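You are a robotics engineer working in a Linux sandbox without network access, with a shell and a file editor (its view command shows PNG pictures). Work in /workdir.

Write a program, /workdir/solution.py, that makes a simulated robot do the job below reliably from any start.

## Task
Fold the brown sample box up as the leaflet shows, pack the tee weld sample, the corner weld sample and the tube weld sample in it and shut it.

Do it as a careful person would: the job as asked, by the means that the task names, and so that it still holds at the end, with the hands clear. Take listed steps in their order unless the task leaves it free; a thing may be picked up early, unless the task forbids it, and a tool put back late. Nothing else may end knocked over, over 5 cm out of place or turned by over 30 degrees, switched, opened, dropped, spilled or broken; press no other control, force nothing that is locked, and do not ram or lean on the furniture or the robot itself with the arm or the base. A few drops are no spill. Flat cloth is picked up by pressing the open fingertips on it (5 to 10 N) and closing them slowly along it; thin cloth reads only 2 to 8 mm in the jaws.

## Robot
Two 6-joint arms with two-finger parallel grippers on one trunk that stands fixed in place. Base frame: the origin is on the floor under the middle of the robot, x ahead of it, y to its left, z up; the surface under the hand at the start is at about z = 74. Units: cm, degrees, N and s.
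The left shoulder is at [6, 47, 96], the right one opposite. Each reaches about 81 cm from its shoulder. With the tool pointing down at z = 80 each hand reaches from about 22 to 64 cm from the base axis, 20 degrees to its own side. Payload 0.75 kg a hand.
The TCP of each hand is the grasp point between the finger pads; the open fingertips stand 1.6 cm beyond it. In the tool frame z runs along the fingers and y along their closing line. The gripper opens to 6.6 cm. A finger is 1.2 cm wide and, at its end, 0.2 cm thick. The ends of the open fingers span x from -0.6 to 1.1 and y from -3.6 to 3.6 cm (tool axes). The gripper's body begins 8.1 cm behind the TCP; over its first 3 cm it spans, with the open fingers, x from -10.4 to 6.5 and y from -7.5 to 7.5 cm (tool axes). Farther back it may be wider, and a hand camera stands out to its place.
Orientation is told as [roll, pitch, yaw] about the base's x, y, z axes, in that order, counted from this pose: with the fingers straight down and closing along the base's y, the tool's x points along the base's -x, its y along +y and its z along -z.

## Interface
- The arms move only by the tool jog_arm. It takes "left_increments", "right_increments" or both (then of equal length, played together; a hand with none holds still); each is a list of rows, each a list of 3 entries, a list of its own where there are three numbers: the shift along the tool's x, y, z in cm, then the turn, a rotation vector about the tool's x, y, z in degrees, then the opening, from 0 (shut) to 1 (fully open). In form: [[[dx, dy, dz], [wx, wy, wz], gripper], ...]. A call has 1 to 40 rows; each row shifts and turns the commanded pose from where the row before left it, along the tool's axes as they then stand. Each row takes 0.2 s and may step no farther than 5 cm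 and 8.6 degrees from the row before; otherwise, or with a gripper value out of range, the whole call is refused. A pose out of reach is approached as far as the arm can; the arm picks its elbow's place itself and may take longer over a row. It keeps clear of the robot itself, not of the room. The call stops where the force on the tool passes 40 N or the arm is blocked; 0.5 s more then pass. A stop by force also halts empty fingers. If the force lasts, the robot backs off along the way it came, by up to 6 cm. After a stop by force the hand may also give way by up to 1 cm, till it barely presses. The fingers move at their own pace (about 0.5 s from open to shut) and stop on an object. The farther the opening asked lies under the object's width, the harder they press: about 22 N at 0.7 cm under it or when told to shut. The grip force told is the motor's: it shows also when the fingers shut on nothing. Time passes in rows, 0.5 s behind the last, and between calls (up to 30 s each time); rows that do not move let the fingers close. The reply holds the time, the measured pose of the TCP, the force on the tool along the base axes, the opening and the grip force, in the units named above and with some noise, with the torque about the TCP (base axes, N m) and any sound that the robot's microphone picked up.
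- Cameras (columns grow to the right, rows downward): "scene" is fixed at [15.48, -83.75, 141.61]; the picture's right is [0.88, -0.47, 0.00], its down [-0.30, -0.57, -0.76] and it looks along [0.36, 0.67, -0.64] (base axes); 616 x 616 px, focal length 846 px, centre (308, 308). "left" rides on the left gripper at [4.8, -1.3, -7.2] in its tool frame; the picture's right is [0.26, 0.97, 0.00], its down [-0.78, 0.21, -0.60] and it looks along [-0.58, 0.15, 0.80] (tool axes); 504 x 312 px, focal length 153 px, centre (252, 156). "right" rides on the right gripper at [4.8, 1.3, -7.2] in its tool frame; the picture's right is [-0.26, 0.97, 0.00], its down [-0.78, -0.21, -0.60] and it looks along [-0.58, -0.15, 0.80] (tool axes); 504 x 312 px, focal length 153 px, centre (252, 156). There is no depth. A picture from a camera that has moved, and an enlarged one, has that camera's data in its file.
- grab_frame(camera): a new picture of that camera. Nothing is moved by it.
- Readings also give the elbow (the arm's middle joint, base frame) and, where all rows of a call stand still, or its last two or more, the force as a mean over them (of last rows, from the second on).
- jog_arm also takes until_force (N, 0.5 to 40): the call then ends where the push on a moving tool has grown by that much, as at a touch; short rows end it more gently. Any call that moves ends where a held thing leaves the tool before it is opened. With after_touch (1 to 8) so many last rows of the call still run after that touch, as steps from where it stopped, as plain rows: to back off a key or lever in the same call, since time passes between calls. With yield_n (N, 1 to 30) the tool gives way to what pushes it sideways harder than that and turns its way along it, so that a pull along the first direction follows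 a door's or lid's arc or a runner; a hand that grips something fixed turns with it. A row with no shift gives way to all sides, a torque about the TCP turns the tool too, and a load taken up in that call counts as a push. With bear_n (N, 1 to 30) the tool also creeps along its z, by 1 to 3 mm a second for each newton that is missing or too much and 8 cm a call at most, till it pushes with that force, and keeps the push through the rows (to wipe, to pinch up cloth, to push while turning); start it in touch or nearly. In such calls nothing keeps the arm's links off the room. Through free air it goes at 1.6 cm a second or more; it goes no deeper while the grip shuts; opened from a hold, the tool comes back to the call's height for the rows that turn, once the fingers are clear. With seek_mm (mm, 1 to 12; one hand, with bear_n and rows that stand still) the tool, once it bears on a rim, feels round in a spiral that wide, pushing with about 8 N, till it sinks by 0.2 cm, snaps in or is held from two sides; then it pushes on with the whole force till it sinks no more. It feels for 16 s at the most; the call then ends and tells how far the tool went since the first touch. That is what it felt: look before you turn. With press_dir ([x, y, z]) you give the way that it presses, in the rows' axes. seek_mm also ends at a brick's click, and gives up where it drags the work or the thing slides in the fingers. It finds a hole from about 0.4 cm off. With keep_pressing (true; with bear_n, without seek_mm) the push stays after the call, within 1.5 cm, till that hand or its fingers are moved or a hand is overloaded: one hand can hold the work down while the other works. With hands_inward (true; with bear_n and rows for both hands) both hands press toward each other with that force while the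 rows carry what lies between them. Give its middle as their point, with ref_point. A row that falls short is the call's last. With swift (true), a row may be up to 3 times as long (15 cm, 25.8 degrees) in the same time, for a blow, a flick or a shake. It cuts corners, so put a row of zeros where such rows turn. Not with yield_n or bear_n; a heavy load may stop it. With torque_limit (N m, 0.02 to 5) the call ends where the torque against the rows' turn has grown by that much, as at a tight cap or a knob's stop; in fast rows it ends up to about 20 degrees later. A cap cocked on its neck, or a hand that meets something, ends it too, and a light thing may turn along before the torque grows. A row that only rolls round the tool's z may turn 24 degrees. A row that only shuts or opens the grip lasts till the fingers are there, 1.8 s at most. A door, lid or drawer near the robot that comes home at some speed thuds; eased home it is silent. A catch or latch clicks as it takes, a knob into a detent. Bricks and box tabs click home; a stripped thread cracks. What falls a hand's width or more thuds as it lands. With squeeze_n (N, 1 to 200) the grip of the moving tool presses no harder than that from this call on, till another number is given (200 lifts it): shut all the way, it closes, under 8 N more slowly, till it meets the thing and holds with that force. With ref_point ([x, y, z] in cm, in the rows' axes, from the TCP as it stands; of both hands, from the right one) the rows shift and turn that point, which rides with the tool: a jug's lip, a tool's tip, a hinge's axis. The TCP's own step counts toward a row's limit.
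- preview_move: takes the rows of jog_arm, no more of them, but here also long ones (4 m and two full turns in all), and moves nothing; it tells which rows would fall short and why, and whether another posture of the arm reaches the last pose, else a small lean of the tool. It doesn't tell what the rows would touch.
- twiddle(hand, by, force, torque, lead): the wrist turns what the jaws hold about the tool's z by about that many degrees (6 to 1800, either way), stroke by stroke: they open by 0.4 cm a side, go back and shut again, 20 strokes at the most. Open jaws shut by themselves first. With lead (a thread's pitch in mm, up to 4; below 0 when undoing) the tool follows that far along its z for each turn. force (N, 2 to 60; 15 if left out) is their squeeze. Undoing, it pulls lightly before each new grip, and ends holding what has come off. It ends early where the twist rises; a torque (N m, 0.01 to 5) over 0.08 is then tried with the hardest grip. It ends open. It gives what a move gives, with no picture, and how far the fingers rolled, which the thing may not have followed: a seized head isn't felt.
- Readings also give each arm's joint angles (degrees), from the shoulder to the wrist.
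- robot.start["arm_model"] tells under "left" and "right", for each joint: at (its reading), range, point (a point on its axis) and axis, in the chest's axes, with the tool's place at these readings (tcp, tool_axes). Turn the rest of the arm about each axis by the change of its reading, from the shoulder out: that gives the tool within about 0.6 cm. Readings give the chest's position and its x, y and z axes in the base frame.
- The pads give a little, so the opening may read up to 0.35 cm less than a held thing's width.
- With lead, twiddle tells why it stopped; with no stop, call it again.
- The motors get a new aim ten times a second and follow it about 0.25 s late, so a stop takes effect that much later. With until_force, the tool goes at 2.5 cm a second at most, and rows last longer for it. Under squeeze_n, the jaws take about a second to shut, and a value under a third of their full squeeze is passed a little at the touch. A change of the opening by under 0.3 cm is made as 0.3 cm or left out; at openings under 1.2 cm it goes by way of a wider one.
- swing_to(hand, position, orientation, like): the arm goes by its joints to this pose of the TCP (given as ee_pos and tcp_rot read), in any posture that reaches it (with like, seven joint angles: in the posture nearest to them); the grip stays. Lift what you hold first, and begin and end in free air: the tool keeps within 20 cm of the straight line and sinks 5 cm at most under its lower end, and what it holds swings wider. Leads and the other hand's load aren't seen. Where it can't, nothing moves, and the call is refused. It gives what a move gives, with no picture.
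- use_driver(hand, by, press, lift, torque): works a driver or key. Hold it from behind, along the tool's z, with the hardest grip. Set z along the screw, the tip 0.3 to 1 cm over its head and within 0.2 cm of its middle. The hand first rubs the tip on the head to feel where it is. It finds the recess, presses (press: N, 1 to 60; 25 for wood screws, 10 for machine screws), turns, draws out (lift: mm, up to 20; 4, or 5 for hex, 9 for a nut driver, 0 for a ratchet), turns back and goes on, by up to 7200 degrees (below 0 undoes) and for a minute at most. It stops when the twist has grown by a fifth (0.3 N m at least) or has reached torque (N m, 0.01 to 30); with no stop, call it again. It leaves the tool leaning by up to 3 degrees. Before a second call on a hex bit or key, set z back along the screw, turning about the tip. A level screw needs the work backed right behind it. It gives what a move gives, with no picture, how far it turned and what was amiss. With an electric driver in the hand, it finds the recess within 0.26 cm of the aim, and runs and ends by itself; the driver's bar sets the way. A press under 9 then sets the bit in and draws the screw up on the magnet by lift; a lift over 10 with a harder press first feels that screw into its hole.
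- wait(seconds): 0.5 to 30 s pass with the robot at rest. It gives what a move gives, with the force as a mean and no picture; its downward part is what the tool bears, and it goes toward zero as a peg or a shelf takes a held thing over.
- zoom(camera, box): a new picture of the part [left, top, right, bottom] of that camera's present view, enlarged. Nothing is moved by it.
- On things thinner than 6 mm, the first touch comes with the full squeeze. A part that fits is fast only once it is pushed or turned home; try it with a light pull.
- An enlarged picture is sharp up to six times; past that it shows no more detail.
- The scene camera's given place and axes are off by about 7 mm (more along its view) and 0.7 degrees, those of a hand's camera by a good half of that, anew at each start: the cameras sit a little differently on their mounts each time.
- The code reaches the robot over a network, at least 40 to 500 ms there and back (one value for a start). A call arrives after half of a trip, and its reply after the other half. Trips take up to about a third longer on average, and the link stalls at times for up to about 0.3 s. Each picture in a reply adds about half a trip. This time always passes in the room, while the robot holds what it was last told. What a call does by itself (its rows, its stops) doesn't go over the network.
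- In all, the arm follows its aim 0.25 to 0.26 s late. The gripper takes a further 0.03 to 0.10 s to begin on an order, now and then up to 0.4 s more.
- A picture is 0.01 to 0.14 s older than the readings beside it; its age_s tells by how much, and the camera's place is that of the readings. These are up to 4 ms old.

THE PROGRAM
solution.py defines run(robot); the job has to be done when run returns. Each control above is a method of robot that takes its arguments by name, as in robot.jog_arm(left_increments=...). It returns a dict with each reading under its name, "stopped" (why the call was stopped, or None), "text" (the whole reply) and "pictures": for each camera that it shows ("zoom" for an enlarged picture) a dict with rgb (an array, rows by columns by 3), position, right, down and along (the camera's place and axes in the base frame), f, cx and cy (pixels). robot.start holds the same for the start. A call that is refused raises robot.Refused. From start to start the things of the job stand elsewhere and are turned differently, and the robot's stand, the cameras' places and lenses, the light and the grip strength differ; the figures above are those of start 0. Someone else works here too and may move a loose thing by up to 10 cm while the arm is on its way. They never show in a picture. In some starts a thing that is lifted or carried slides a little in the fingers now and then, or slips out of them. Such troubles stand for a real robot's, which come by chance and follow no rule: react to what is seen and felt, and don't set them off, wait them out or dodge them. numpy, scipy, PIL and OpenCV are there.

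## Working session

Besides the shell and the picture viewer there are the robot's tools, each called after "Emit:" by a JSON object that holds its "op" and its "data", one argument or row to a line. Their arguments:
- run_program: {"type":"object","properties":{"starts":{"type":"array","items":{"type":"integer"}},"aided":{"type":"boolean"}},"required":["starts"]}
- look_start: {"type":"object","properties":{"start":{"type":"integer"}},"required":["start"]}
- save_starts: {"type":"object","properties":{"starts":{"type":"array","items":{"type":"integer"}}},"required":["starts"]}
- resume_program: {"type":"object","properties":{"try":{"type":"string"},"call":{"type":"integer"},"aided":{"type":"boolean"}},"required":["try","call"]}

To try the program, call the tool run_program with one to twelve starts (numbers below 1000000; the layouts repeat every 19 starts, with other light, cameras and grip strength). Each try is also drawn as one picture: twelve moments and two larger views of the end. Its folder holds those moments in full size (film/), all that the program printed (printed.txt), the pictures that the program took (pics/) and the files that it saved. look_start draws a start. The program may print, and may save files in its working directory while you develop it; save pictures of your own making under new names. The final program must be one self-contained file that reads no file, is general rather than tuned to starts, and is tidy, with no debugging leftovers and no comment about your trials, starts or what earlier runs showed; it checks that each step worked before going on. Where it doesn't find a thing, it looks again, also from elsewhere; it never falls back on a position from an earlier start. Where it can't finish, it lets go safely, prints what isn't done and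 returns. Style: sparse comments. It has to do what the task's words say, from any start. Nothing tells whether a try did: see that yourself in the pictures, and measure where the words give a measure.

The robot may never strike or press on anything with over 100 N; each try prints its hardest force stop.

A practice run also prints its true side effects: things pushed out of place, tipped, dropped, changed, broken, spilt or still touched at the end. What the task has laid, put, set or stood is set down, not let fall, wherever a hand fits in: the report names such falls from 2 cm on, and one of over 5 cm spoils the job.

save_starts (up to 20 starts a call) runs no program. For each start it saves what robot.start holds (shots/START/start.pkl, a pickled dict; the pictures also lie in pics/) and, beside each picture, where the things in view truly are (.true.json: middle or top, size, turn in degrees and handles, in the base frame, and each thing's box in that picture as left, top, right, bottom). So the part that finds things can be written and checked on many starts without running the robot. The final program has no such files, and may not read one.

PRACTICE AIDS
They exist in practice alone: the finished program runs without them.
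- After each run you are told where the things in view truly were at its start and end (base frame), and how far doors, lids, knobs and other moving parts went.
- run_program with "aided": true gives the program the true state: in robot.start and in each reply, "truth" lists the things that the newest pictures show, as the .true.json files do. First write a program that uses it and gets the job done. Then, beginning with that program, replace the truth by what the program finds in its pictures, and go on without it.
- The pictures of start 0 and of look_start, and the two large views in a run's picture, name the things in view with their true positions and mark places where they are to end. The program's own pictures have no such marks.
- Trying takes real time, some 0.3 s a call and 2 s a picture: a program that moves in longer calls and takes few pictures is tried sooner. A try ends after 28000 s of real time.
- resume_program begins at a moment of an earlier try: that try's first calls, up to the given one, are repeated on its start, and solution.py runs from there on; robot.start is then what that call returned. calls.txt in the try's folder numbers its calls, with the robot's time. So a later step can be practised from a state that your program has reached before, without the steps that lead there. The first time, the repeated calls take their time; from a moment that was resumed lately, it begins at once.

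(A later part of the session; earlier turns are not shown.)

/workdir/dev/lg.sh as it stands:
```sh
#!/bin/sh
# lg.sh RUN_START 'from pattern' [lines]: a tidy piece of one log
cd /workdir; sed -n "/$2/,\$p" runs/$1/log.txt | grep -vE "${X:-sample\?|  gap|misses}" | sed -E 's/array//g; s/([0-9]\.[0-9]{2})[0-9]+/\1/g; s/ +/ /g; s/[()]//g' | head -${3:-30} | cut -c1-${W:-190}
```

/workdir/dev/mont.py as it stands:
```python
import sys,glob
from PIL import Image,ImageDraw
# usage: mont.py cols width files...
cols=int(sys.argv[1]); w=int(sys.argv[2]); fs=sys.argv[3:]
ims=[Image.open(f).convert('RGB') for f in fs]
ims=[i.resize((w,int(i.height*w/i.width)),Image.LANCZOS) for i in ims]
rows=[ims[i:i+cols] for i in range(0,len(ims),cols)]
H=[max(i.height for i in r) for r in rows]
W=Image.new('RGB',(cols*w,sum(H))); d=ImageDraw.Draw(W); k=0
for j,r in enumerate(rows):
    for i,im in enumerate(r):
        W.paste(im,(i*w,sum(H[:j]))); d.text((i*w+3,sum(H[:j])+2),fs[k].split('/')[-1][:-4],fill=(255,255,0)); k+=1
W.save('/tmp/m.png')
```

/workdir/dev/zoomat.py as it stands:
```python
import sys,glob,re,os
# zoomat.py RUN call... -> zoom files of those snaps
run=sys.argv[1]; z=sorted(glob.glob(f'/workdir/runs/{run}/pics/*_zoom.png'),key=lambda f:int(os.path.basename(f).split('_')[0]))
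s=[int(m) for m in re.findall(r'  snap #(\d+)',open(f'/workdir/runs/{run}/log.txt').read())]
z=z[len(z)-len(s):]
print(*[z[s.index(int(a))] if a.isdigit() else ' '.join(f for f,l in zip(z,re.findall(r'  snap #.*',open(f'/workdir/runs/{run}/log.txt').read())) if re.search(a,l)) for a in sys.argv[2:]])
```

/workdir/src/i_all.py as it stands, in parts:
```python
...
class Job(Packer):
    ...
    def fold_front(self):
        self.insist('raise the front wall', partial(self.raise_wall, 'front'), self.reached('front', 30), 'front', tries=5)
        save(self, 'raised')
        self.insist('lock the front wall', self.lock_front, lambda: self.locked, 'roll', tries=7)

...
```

```bash
cd /workdir
cat runs/098_start64/printed.txt | tail -5; tail -4 runs/098_start64/log.txt | cut -c1-200; tail -3 runs/098_start64/calls.txt; ls runs/098_start64; for s in 57 59 60 61; do echo "== $s"; X='look|sample|  gap|misses|dragged' W=250 dev/lg.sh 098_start$s 'CHECKPOINT raised' 200 | sed '/CHECKPOINT fold_front/,$d' | sed -E 's/(lbe|rbe|rfe)=[0-9/-]+ //g; s/ err.*//; s/STOP ([0-9]+) stopped in row/STOP \1/; s/ snap #([0-9]+) t=[0-9]+/\1/; s/lock the front wall//; s/(ls|rs|lfe)=[0-9-]+\//\1=/g' | grep -v "^share.*, [0-9]*, [0-9]*, -*[0-9]*$" | cut -c1-125 | head -36; done
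```

```text
   sample? [53.  18.5] 1 corner [52.8 18.5 52. ] [0.32 0.43 0.3 ]
   sample? [46. 34.] 1 corner [ 46.5  33.6 316. ] [0.37 0.48 0.33]
  spotted #68 t=120 corner [ 52.2  30.1 206. ] err[  1.   -0.2 359. ]
STEP put the tube sample aside 0
66 118.1 s jog_arm
67 119.6 s jog_arm
68 119.8 s grab_frame
calls.txt
ck_survey.pkl
film
film.png
log.txt
looks.pkl
pics
printed.txt
solution.py
== 57
CHECKPOINT raised #371 t=600 real 728
drag {'left': [-6., 17.], 'right': [-0., -3.]} [ 39.5 -2.5 316. ]
STEP  0
403 up [ 0.08 -0.45 -0.23] ls=92 rs=91 lfe=102 fw=48/91 wt=0/20 iw=0/12 [ 40.2 -1.2 312.4]
405 over [-0.03 0.27 0.12] 0.09 ls=92 rs=91 lfe=90 fw=48/91 wt=0/65 iw=0/12 [ 40.2 -1.2 312.4]
407 half [ 0.15 0.2 -0.26] 0.07 ls=92 rs=91 lfe=89 fw=48/88 wt=0/98 iw=0/40 [ 40.2 -1.2 312.4]
409 down [ 0.27 0.13 -0.27] 0.05 ls=92 rs=91 lfe=90 fw=48/88 wt=0/98 iw=0/44 [ 40.2 -1.2 312.4]
TROUBLE  TEST ABORT
410 ls=92 rs=91 lfe=90 fw=48/88 wt=0/98 iw=0/44 [ 40.2 -1.2 312.4]
STEP  1
434 up [ 0.15 -0.16 -0.33] ls=90 rs=92 lfe=90 fw=50/91 wt=16/56 iw=60/21 [ 42.3 -0.4 311.4]
436 over [ 0.08 -0.6 -0.94] -0.15 ls=90 rs=92 lfe=87 fw=50/57 wt=16/68 iw=60/28 [ 42.5 -0.2 311.4]
438 half [-0.22 -0.11 0.6 ] 0.94 ls=90 rs=92 lfe=88 fw=50/75 wt=16/58 iw=60/44 [ 42.5 -0.2 311.4]
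440 down [-0.31 -0.11 -0.35] 0.36 ls=90 rs=92 lfe=89 fw=50/83 wt=16/79 iw=60/52 [ 42.5 -0.2 311.4]
442 closed 2.6 [-0.37 0.47 -0.54] ls=90 rs=91 lfe=89 fw=50/85 wt=16/19 iw=60/120 [ 42.5 -0.2 311.4]
drag {'left': [-0., 17.], 'right': [0., 3.]} [ 39.5 -2.5 316. ]
STEP  2
480 up [ 0.29 -0.02 -0.09] ls=92 rs=92 lfe=90 fw=49/91 wt=51/39 iw=55/58 [ 39.2 -1.7 312.5]
482 over [ 0.02 -0.38 -0.32] 0.01 ls=91 rs=92 lfe=88 fw=49/53 wt=51/39 iw=55/58 [ 39.3 -1.6 312.5]
484 half [-0.01 -0.66 0.12] 0.46 ls=91 rs=92 lfe=89 fw=49/68 wt=51/16 iw=55/93 [ 39.4 -1.5 312.5]
486 down [-0.04 -0.19 -0.15] 0.19 ls=91 rs=92 lfe=89 fw=49/82 wt=51/23 iw=55/100 [ 39.4 -1.5 312.5]
488 closed 3.14 [-0.14 0.35 -0.24] ls=91 rs=92 lfe=89 fw=49/77 wt=51/11 iw=55/117 [ 39.4 -1.5 312.5]
STEP  3
512 up [ 0.12 -0. -0.15] ls=92 rs=92 lfe=90 fw=52/91 wt=38/29 iw=58/66 [ 39.4 -1.1 312.4]
514 over [ 0.24 -0.86 -0.64] -0.01 ls=91 rs=92 lfe=88 fw=52/52 wt=38/29 iw=58/66 [ 39.6 -0.8 312.4]
516 half [ 0.1 -0.83 0.01] 0.44 ls=91 rs=92 lfe=88 fw=52/66 wt=38/18 iw=58/92 [ 39.7 -0.8 312.4]
518 down [ 0.08 -0.44 -0.27] 0.15 ls=91 rs=92 lfe=89 fw=52/80 wt=38/22 iw=58/102 [ 39.7 -0.7 312.4]
520 closed 3.14 [-0.04 0.27 -0.34] ls=91 rs=92 lfe=89 fw=52/77 wt=38/12 iw=58/116 [ 39.6 -0.8 312.4]
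STEP  4
544 up [-0.17 -0.18 -0.32] ls=92 rs=92 lfe=93 fw=49/91 wt=39/29 iw=62/66 bw=0/1 [ 39.8 -0.1 312. ]
546 over [-0.03 -0.91 -0.41] 0.06 ls=91 rs=92 lfe=93 fw=49/52 wt=39/29 iw=62/66 [ 40.1 0.2 312. ]
548 half [-0.1 -0.5 0.07] 0.49 ls=91 rs=92 lfe=93 fw=49/74 wt=39/10 iw=62/94 [ 40.1 0.2 312. ]
550 down [-0.09 -0.22 -0.38] 0.16 ls=91 rs=92 lfe=93 fw=49/86 wt=39/20 iw=62/103 [ 40.1 0.2 312. ]
552 closed 3.05 [-0.04 0.22 -0.46] ls=91 rs=92 lfe=93 fw=49/80 wt=39/8 iw=62/121 [ 40.1 0.2 312. ]
STEP  5
576 up [-0.03 0.14 0.07] ls=92 rs=92 lfe=90 fw=51/91 wt=36/26 iw=65/70 [ 40.6 0.6 310.2]
== 59
CHECKPOINT raised #244 t=414 real 525
drag {'left': [-6., 17.], 'right': [0., 3.]} [ 39.5 -2.5 -44. ]
STEP  0
276 up [0.26 0.01 0.02] ls=92 rs=88 lfe=108 fw=49/92 wt=0/21 iw=0/12 [ 39.2 -2. -46.5]
278 over [0.15 0.39 0.44] 0.04 ls=92 rs=88 lfe=95 fw=49/91 wt=0/56 iw=0/12 [ 39.2 -2. -46.5]
280 half [0.01 0.27 0.22] 0.1 ls=92 rs=90 lfe=90 fw=49/88 wt=0/99 iw=0/28 [ 39.2 -2. -46.5]
282 down [-0.09 0.16 0.25] 0.18 ls=92 rs=90 lfe=90 fw=49/89 wt=0/98 iw=0/41 [ 39.2 -1.9 -46.5]
TROUBLE  TEST ABORT
283 ls=92 rs=90 lfe=90 fw=49/89 wt=0/98 iw=0/41 [ 39.2 -1.9 -46.5]
STEP  1
307 up [0.9 0.77 1.45] ls=92 rs=90 lfe=99 fw=57/91 wt=18/92 iw=56/18 [ 39.3 -1.3 -45.5]
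309 over [0.78 0.82 1.3 ] -0.16 ls=92 rs=89 lfe=90 fw=57/75 wt=18/91 iw=56/18 [ 39.4 -1.1 -45.5]
311 half [0.79 1.11 2.13] 0.01 ls=92 rs=90 lfe=90 fw=57/89 wt=18/97 iw=56/18 [ 39.4 -1.1 -45.5]
 STOP 312 4 right hand: the force on the tool passed its limit at 40 N the readings are from after the stop; th
TROUBLE  a hand was stopped: stopped in row 4 right hand: the force on the tool passed its limit at 40 N the readings are fro
313 ls=92 rs=91 lfe=95 fw=57/91 wt=18/86 iw=56/18 [ 39.4 -1.1 -45.5]
drag {'left': [-0., 17.], 'right': [0., 3.]} [ 39.5 -2.5 -44. ]
STEP  2
351 up [-0.18 -0.05 -0.36] ls=92 rs=88 lfe=91 fw=52/91 wt=36/57 iw=43/21 [ 40.3 -2.5 -41.4]
353 over [-0.15 -0.94 -0.97] -0.2 ls=92 rs=88 lfe=90 fw=52/52 wt=36/57 iw=43/21 [ 40.5 -2.3 -41.4]
355 half [ 0.45 -0.88 -1.38] 0.05 ls=92 rs=88 lfe=90 fw=52/69 wt=36/57 iw=43/21 [ 40.5 -2.3 -41.4]
357 down [ 0.47 -0.43 -0.43] -0.03 ls=92 rs=88 lfe=90 fw=52/83 wt=36/52 iw=43/20 [ 40.5 -2.3 -41.4]
359 closed 0.25 [ 0.38 -0.61 -0.5 ] ls=92 rs=88 lfe=90 fw=52/90 wt=36/11 iw=43/8 [ 40.6 -2.2 -41.4]
 STOP 363 3 right hand: the force on the tool passed its limit at 40 N the readings are from after the stop; th
TROUBLE  a hand was stopped: stopped in row 3 right hand: the force on the tool passed its limit at 40 N the readings are fro
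364 ls=92 rs=88 lfe=92 fw=52/91 wt=36/8 iw=43/11 [ 40.7 -2.2 -41.4]
STEP  3
388 up [-0.09 0.09 0.03] ls=92 rs=88 lfe=90 fw=55/66 wt=8/41 iw=30/21 [ 41.8 -1.2 -36.6]
390 over [-0.1 0.63 1.09] -0.0 ls=92 rs=89 lfe=90 fw=55/63 wt=8/89 iw=30/23 [ 41.8 -1.2 -36.6]
392 half [-0.09 0.8 2.02] 0.05 ls=92 rs=92 lfe=90 fw=55/78 wt=8/92 iw=30/16 [ 41.8 -1.2 -36.6]
394 down [-0.09 0.92 3.16] 0.2 ls=92 rs=92 lfe=90 fw=55/81 wt=8/92 iw=30/12 [ 41.8 -1.2 -36.6]
TROUBLE  the inner wall does not go down
395 ls=92 rs=92 lfe=90 fw=55/81 wt=8/92 iw=30/12 [ 41.8 -1.2 -36.6]
drag {'left': [ 6., 17.], 'right': [-0., 3.]} [ 39.5 -2.5 -44. ]
STEP  4
433 up [0.18 0.15 0.13] ls=92 rs=88 lfe=90 fw=54/89 wt=33/51 iw=42/19 [ 39.9 -3. -39.6]
== 60
CHECKPOINT raised #237 t=416 real 580
drag {'left': [-6., 17.], 'right': [-0., 3.]} [ 39.5 -2.5 -44. ]
drag {'left': [ 0., 17.], 'right': [-0., 3.]} [ 39.5 -2.5 -44. ]
drag {'left': [-6., 17.], 'right': [-0., 3.]} [ 39.5 -2.5 -44. ]
STEP  0
297 up [ 0. 0.08 -0.06] ls=90 rs=91 lfe=89 fw=50/79 [ 40.6 -1.7 -44.6]
299 over [-0.01 0.94 1.96] -0.05 ls=90 rs=91 lfe=91 fw=50/91 [ 40.6 -1.7 -44.6]
301 half [ 0.4 -0.59 -0.88] 0.01 ls=90 rs=90 lfe=89 fw=50/78 wt=0/3 iw=0/2 [ 40.6 -1.7 -44.6]
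303 down [ 0.28 -0.31 -0.31] -0.04 ls=90 rs=90 lfe=89 fw=50/87 wt=0/2 iw=0/1 [ 40.6 -1.7 -44.6]
305 closed 0.24 [ 0.15 -0.76 -0.36] ls=89 rs=90 lfe=90 fw=50/90 wt=0/1 iw=0/1 [ 40.8 -1.5 -44.6]
STEP  1
TROUBLE  the box is not to be seen as it should be
329 ls=90 rs=91 lfe=88 fw=72/52 wt=6/1 iw=11/1 [ 41.9 -0.4 -43. ]
TROUBLE in recovery the box is not to be seen as it should be
TROUBLE  the box is not to be seen as it should be
339 ls=90 rs=91 lfe=88 fw=72/52 wt=6/1 iw=11/1 [ 41.9 -0.4 -43. ]
TROUBLE in recovery the box is not to be seen as it should be
TROUBLE  the box is not to be seen as it should be
347 ls=90 rs=91 lfe=88 fw=72/52 wt=6/1 iw=11/1 [ 41.9 -0.4 -43. ]
TROUBLE in recovery the box is not to be seen as it should be
TROUBLE  the box is not to be seen as it should be
355 ls=90 rs=91 lfe=88 fw=72/52 wt=6/1 iw=11/1 [ 41.9 -0.4 -43. ]
TROUBLE in recovery the box is not to be seen as it should be
TROUBLE  the box is not to be seen as it should be
363 ls=90 rs=91 lfe=88 fw=72/52 wt=6/1 iw=11/1 [ 41.9 -0.4 -43. ]
TROUBLE in recovery the box is not to be seen as it should be
TROUBLE  the box is not to be seen as it should be
371 ls=90 rs=91 lfe=88 fw=72/52 wt=6/1 iw=11/1 [ 41.9 -0.4 -43. ]
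TROUBLE in recovery the box is not to be seen as it should be
GAVE UP could not 
376 ls=90 rs=91 lfe=88 fw=72/52 wt=6/1 iw=11/1 [ 41.9 -0.4 -43. ]
== 61
CHECKPOINT raised #305 t=456 real 593
drag {'left': [-6., 17.], 'right': [ 0., -3.]} [ 39.5 -2.5 316. ]
STEP  0
336 up [-0.29 -0.18 -0.17] ls=80 rs=91 lfe=100 fw=49/92 wt=0/24 iw=0/12 [ 39.8 -1.9 315. ]
338 over [-0.13 0.26 0.41] 0.15 ls=81 rs=91 lfe=102 fw=49/92 wt=0/60 iw=0/12 [ 39.8 -1.9 315. ]
340 half [0.04 0.14 0.32] -0.02 ls=92 rs=91 lfe=92 fw=49/88 wt=0/96 iw=0/36 [ 39.8 -1.9 315. ]
342 down [ 0.37 0.02 -0.02] -0.03 ls=90 rs=91 lfe=90 fw=49/88 wt=0/97 iw=0/46 [ 39.8 -1.9 315. ]
TROUBLE  TEST ABORT
343 ls=90 rs=91 lfe=90 fw=49/88 wt=0/97 iw=0/46 [ 39.8 -1.9 315. ]
STEP  1
367 up [-0.01 0.18 0.15] ls=81 rs=92 lfe=95 fw=52/89 wt=36/55 iw=50/26 [ 40.9 -3.1 311.4]
369 over [ 0.19 -0.46 -0.41] -0.16 ls=81 rs=92 lfe=95 fw=52/56 wt=36/56 iw=50/26 [ 41.1 -2.9 311.4]
371 half [ 0.35 -0.44 0.17] 0.91 ls=81 rs=92 lfe=95 fw=52/67 wt=36/57 iw=50/48 [ 41.1 -2.8 311.4]
373 down [0.32 0.15 0.93] 0.87 ls=82 rs=92 lfe=95 fw=52/81 wt=36/56 iw=50/47 [ 41.1 -2.8 311.4]
375 down [0.31 0.41 0.41] 0.8 ls=82 rs=92 lfe=95 fw=52/85 wt=36/51 iw=50/56 [ 41.1 -2.8 311.4]
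377 down [ 0.29 0.29 -0.33] 0.62 ls=84 rs=92 lfe=95 fw=52/84 wt=36/61 iw=50/56 [ 41.1 -2.8 311.4]
379 closed 3.78 [ 0.17 1.18 -0.09] ls=84 rs=92 lfe=95 fw=52/81 wt=36/59 iw=50/59 bw=0/2 [ 40.8 -3. 311.4]
STEP  2
 STOP 401 4 right hand: the force on the tool passed its limit at 40 N the readings are from after the stop; th
TROUBLE  a hand was stopped: stopped in row 4 right hand: the force on the tool passed its limit at 40 N the readings are fro
402 ls=81 rs=92 lfe=88 fw=52/37 wt=48/49 iw=29/27 [ 40.8 -2.9 309.8]
STEP  3
426 up [-0.02 0.13 0.11] ls=81 rs=92 lfe=95 fw=42/89 wt=49/49 iw=29/27 [ 41.7 -1.8 311.6]
428 over [ 0.3 -0.52 -0.58] 0.04 ls=81 rs=92 lfe=90 fw=42/54 wt=49/49 iw=29/27 [ 41.8 -1.6 311.6]
430 half [-0.11 -0.61 -0.89] 0.08 ls=81 rs=92 lfe=90 fw=42/70 wt=49/49 iw=29/27 [ 41.8 -1.6 311.6]
432 down [-0.15 -0.06 -0.31] 0.0 ls=81 rs=92 lfe=90 fw=42/85 wt=49/49 iw=29/27 [ 41.8 -1.6 311.6]
434 closed 2.95 [-0.1 0.09 -0.34] ls=81 rs=92 lfe=90 fw=42/74 wt=49/41 iw=29/45 bw=0/1 [ 41.8 -1.6 311.6]
STEP  4
458 up [-0.15 0.2 0.14] ls=81 rs=92 lfe=96 fw=56/90 wt=2/46 iw=75/31 [ 41.8 -0.9 312.7]
460 over [ 0.36 -0.45 -0.43] -0.0 ls=81 rs=92 lfe=90 fw=56/56 wt=2/46 iw=75/31 [ 41.8 -0.9 312.7]
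462 half [ 0.16 -0.39 -0.15] 0.12 ls=81 rs=92 lfe=90 fw=56/74 wt=2/46 iw=75/30 [ 41.8 -0.8 312.7]
464 down [ 0.08 -0.09 -0.28] 0.11 ls=81 rs=92 lfe=90 fw=56/84 wt=2/45 iw=75/31 [ 41.8 -0.8 312.7]
466 closed 2.99 [ 0.16 0.17 -0.43] ls=81 rs=92 lfe=90 fw=56/76 wt=2/42 iw=75/43 [ 41.8 -0.8 312.7]
STEP  5
490 up [ 0.16 0.09 -0.05] ls=81 rs=92 lfe=95 fw=57/88 wt=2/46 iw=74/31 [ 42. -0.6 314. ]
492 over [ 0.17 -0.49 -0.68] -0.0 ls=81 rs=92 lfe=95 fw=57/53 wt=2/47 iw=74/31 [ 42.2 -0.4 314. ]
```

```bash
cd /workdir; X='sample|  gap|misses' W=250 dev/lg.sh 098_start60 'CHECKPOINT raised' 32 | sed -E 's/(lbe|rbe|rfe|lfe)=[0-9/-]+ //g' | cut -c1-150;  python3 dev/mont.py 3 560 $(python3 dev/zoomat.py 098_start60 297 299 329)
```

```text
CHECKPOINT raised #237 t=416 real 580
drag {'left': [-6., 17.], 'right': [-0., 3.]} [ 39.5 -2.5 -44. ]
 look #241 t=421 477/5 ls=93/90 rs=87/86 fw=52/51 wt=0/1 [ 43.8 0.1 -55.9] err[0.2 1.1 2.1]
 look #251 t=435 476/6 ls=94/90 rs=89/86 fw=50/48 wt=0/1 [ 39.2 -1.9 -48.3] err[0.3 1. 1.7]
 dragged 5.0 1.44 7
drag {'left': [ 0., 17.], 'right': [-0., 3.]} [ 39.5 -2.5 -44. ]
 look #255 t=437 502/4 ls=94/90 rs=88/86 fw=49/48 wt=0/1 [ 39.2 -1.9 -48.4] err[0.3 1. 1.6]
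 look #265 t=449 528/5 ls=93/90 rs=88/86 fw=49/48 wt=0/1 iw=0/1 [ 39.4 -2. -48. ] err[0.3 1. 2. ]
 dragged 1.48 1.32 9
drag {'left': [-6., 17.], 'right': [-0., 3.]} [ 39.5 -2.5 -44. ]
 look #269 t=455 457/3 ls=92/90 rs=88/86 fw=50/48 wt=0/1 [ 39.3 -2. -47.9] err[0.2 1. 2.1]
 look #279 t=467 493/3 ls=93/90 rs=88/86 fw=49/48 wt=0/1 [ 39.8 -2.5 -44.5] err[0.3 1.1 1.5]
 dragged 1.32 0.26 9
STEP lock the front wall 0
share 3.0, 'right', 90, 30, -45, 90, 15, -45
 look #283 t=473 304/5 ls=96/90 rs=87/86 fw=50/48 wt=0/1 iw=0/1 [ 39.8 -2.6 -44.4] err[0.3 1. 1.6]
 look #288 t=480 327/4 ls=98/90 rs=93/91 fw=50/48 wt=0/1 iw=0/1 [ 39.8 -2.6 -44.5] err[0.2 1. 1.5]
share 1.92, 'right', Plane2.0, -1, -20,, 2, 4, 40, 30, 0
 look #292 t=484 335/13 ls=94/90 rs=91/91 fw=50/48 wt=0/1 iw=0/1 [ 39.8 -2.7 -44.6] err[0.2 0.9 1.4]
 snap #297 t=495 up [ 0. 0.08 -0.06] ls=94/90 rs=91/91 fw=50/79 [ 40.6 -1.7 -44.6] err[0.5 1.1 2.4]
 snap #299 t=497 over [-0.01 0.94 1.96] -0.05 ls=94/90 rs=91/91 fw=50/91 [ 40.6 -1.7 -44.6] err[0.5 1.1 2.4]
 snap #301 t=499 half [ 0.4 -0.59 -0.88] 0.01 ls=94/90 rs=91/90 fw=50/78 wt=0/3 iw=0/2 [ 40.6 -1.7 -44.6] err[0.5 1.1 2.4]
 snap #303 t=501 down [ 0.28 -0.31 -0.31] -0.04 ls=94/90 rs=91/90 fw=50/87 wt=0/2 iw=0/1 [ 40.6 -1.7 -44.6] err[0.5 1.1 2.4]
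 snap #305 t=504 closed 0.24 [ 0.15 -0.76 -0.36] ls=94/89 rs=91/90 fw=50/90 wt=0/1 iw=0/1 [ 40.8 -1.5 -44.6] err[0.4 1. 2.4]
 look #314 t=526 331/0 ls=94/89 rs=92/89 fw=72/76 wt=6/3 iw=11/2 [ 40.6 -1.5 -44.5] err[0.2 1. 1.5]
STEP lock the front wall 1
share 2.82, 'right', 90, 30, -45, 270, 30, 45
 look #319 t=536 180/170 ls=94/89 rs=94/89 fw=64/52 wt=6/1 iw=11/1 [ 40.5 -1.7 -42.5] err[-1. -0.4 2.5]
 look #319 t=536 WIDE 292/80 ls=95/89 rs=94/89 fw=72/52 wt=6/1 iw=11/1 [ 41.8 -0.3 -42.5] err[0.3 1. 2.5]
 look #324 t=544 305/97 ls=97/90 rs=94/91 fw=72/52 wt=6/1 iw=11/1 [ 41.9 -0.4 -43. ] err[0.2 1. 2. ]
share 2.34, 'right', Plane2.0, -1, -20,, 2, 4, 40, 30, 225
 look #328 t=548 239/181 ls=94/90 rs=92/91 fw=72/52 wt=7/1 iw=12/1 [ 41.9 -0.3 -42.9] err[0.2 1.1 2.1]
```

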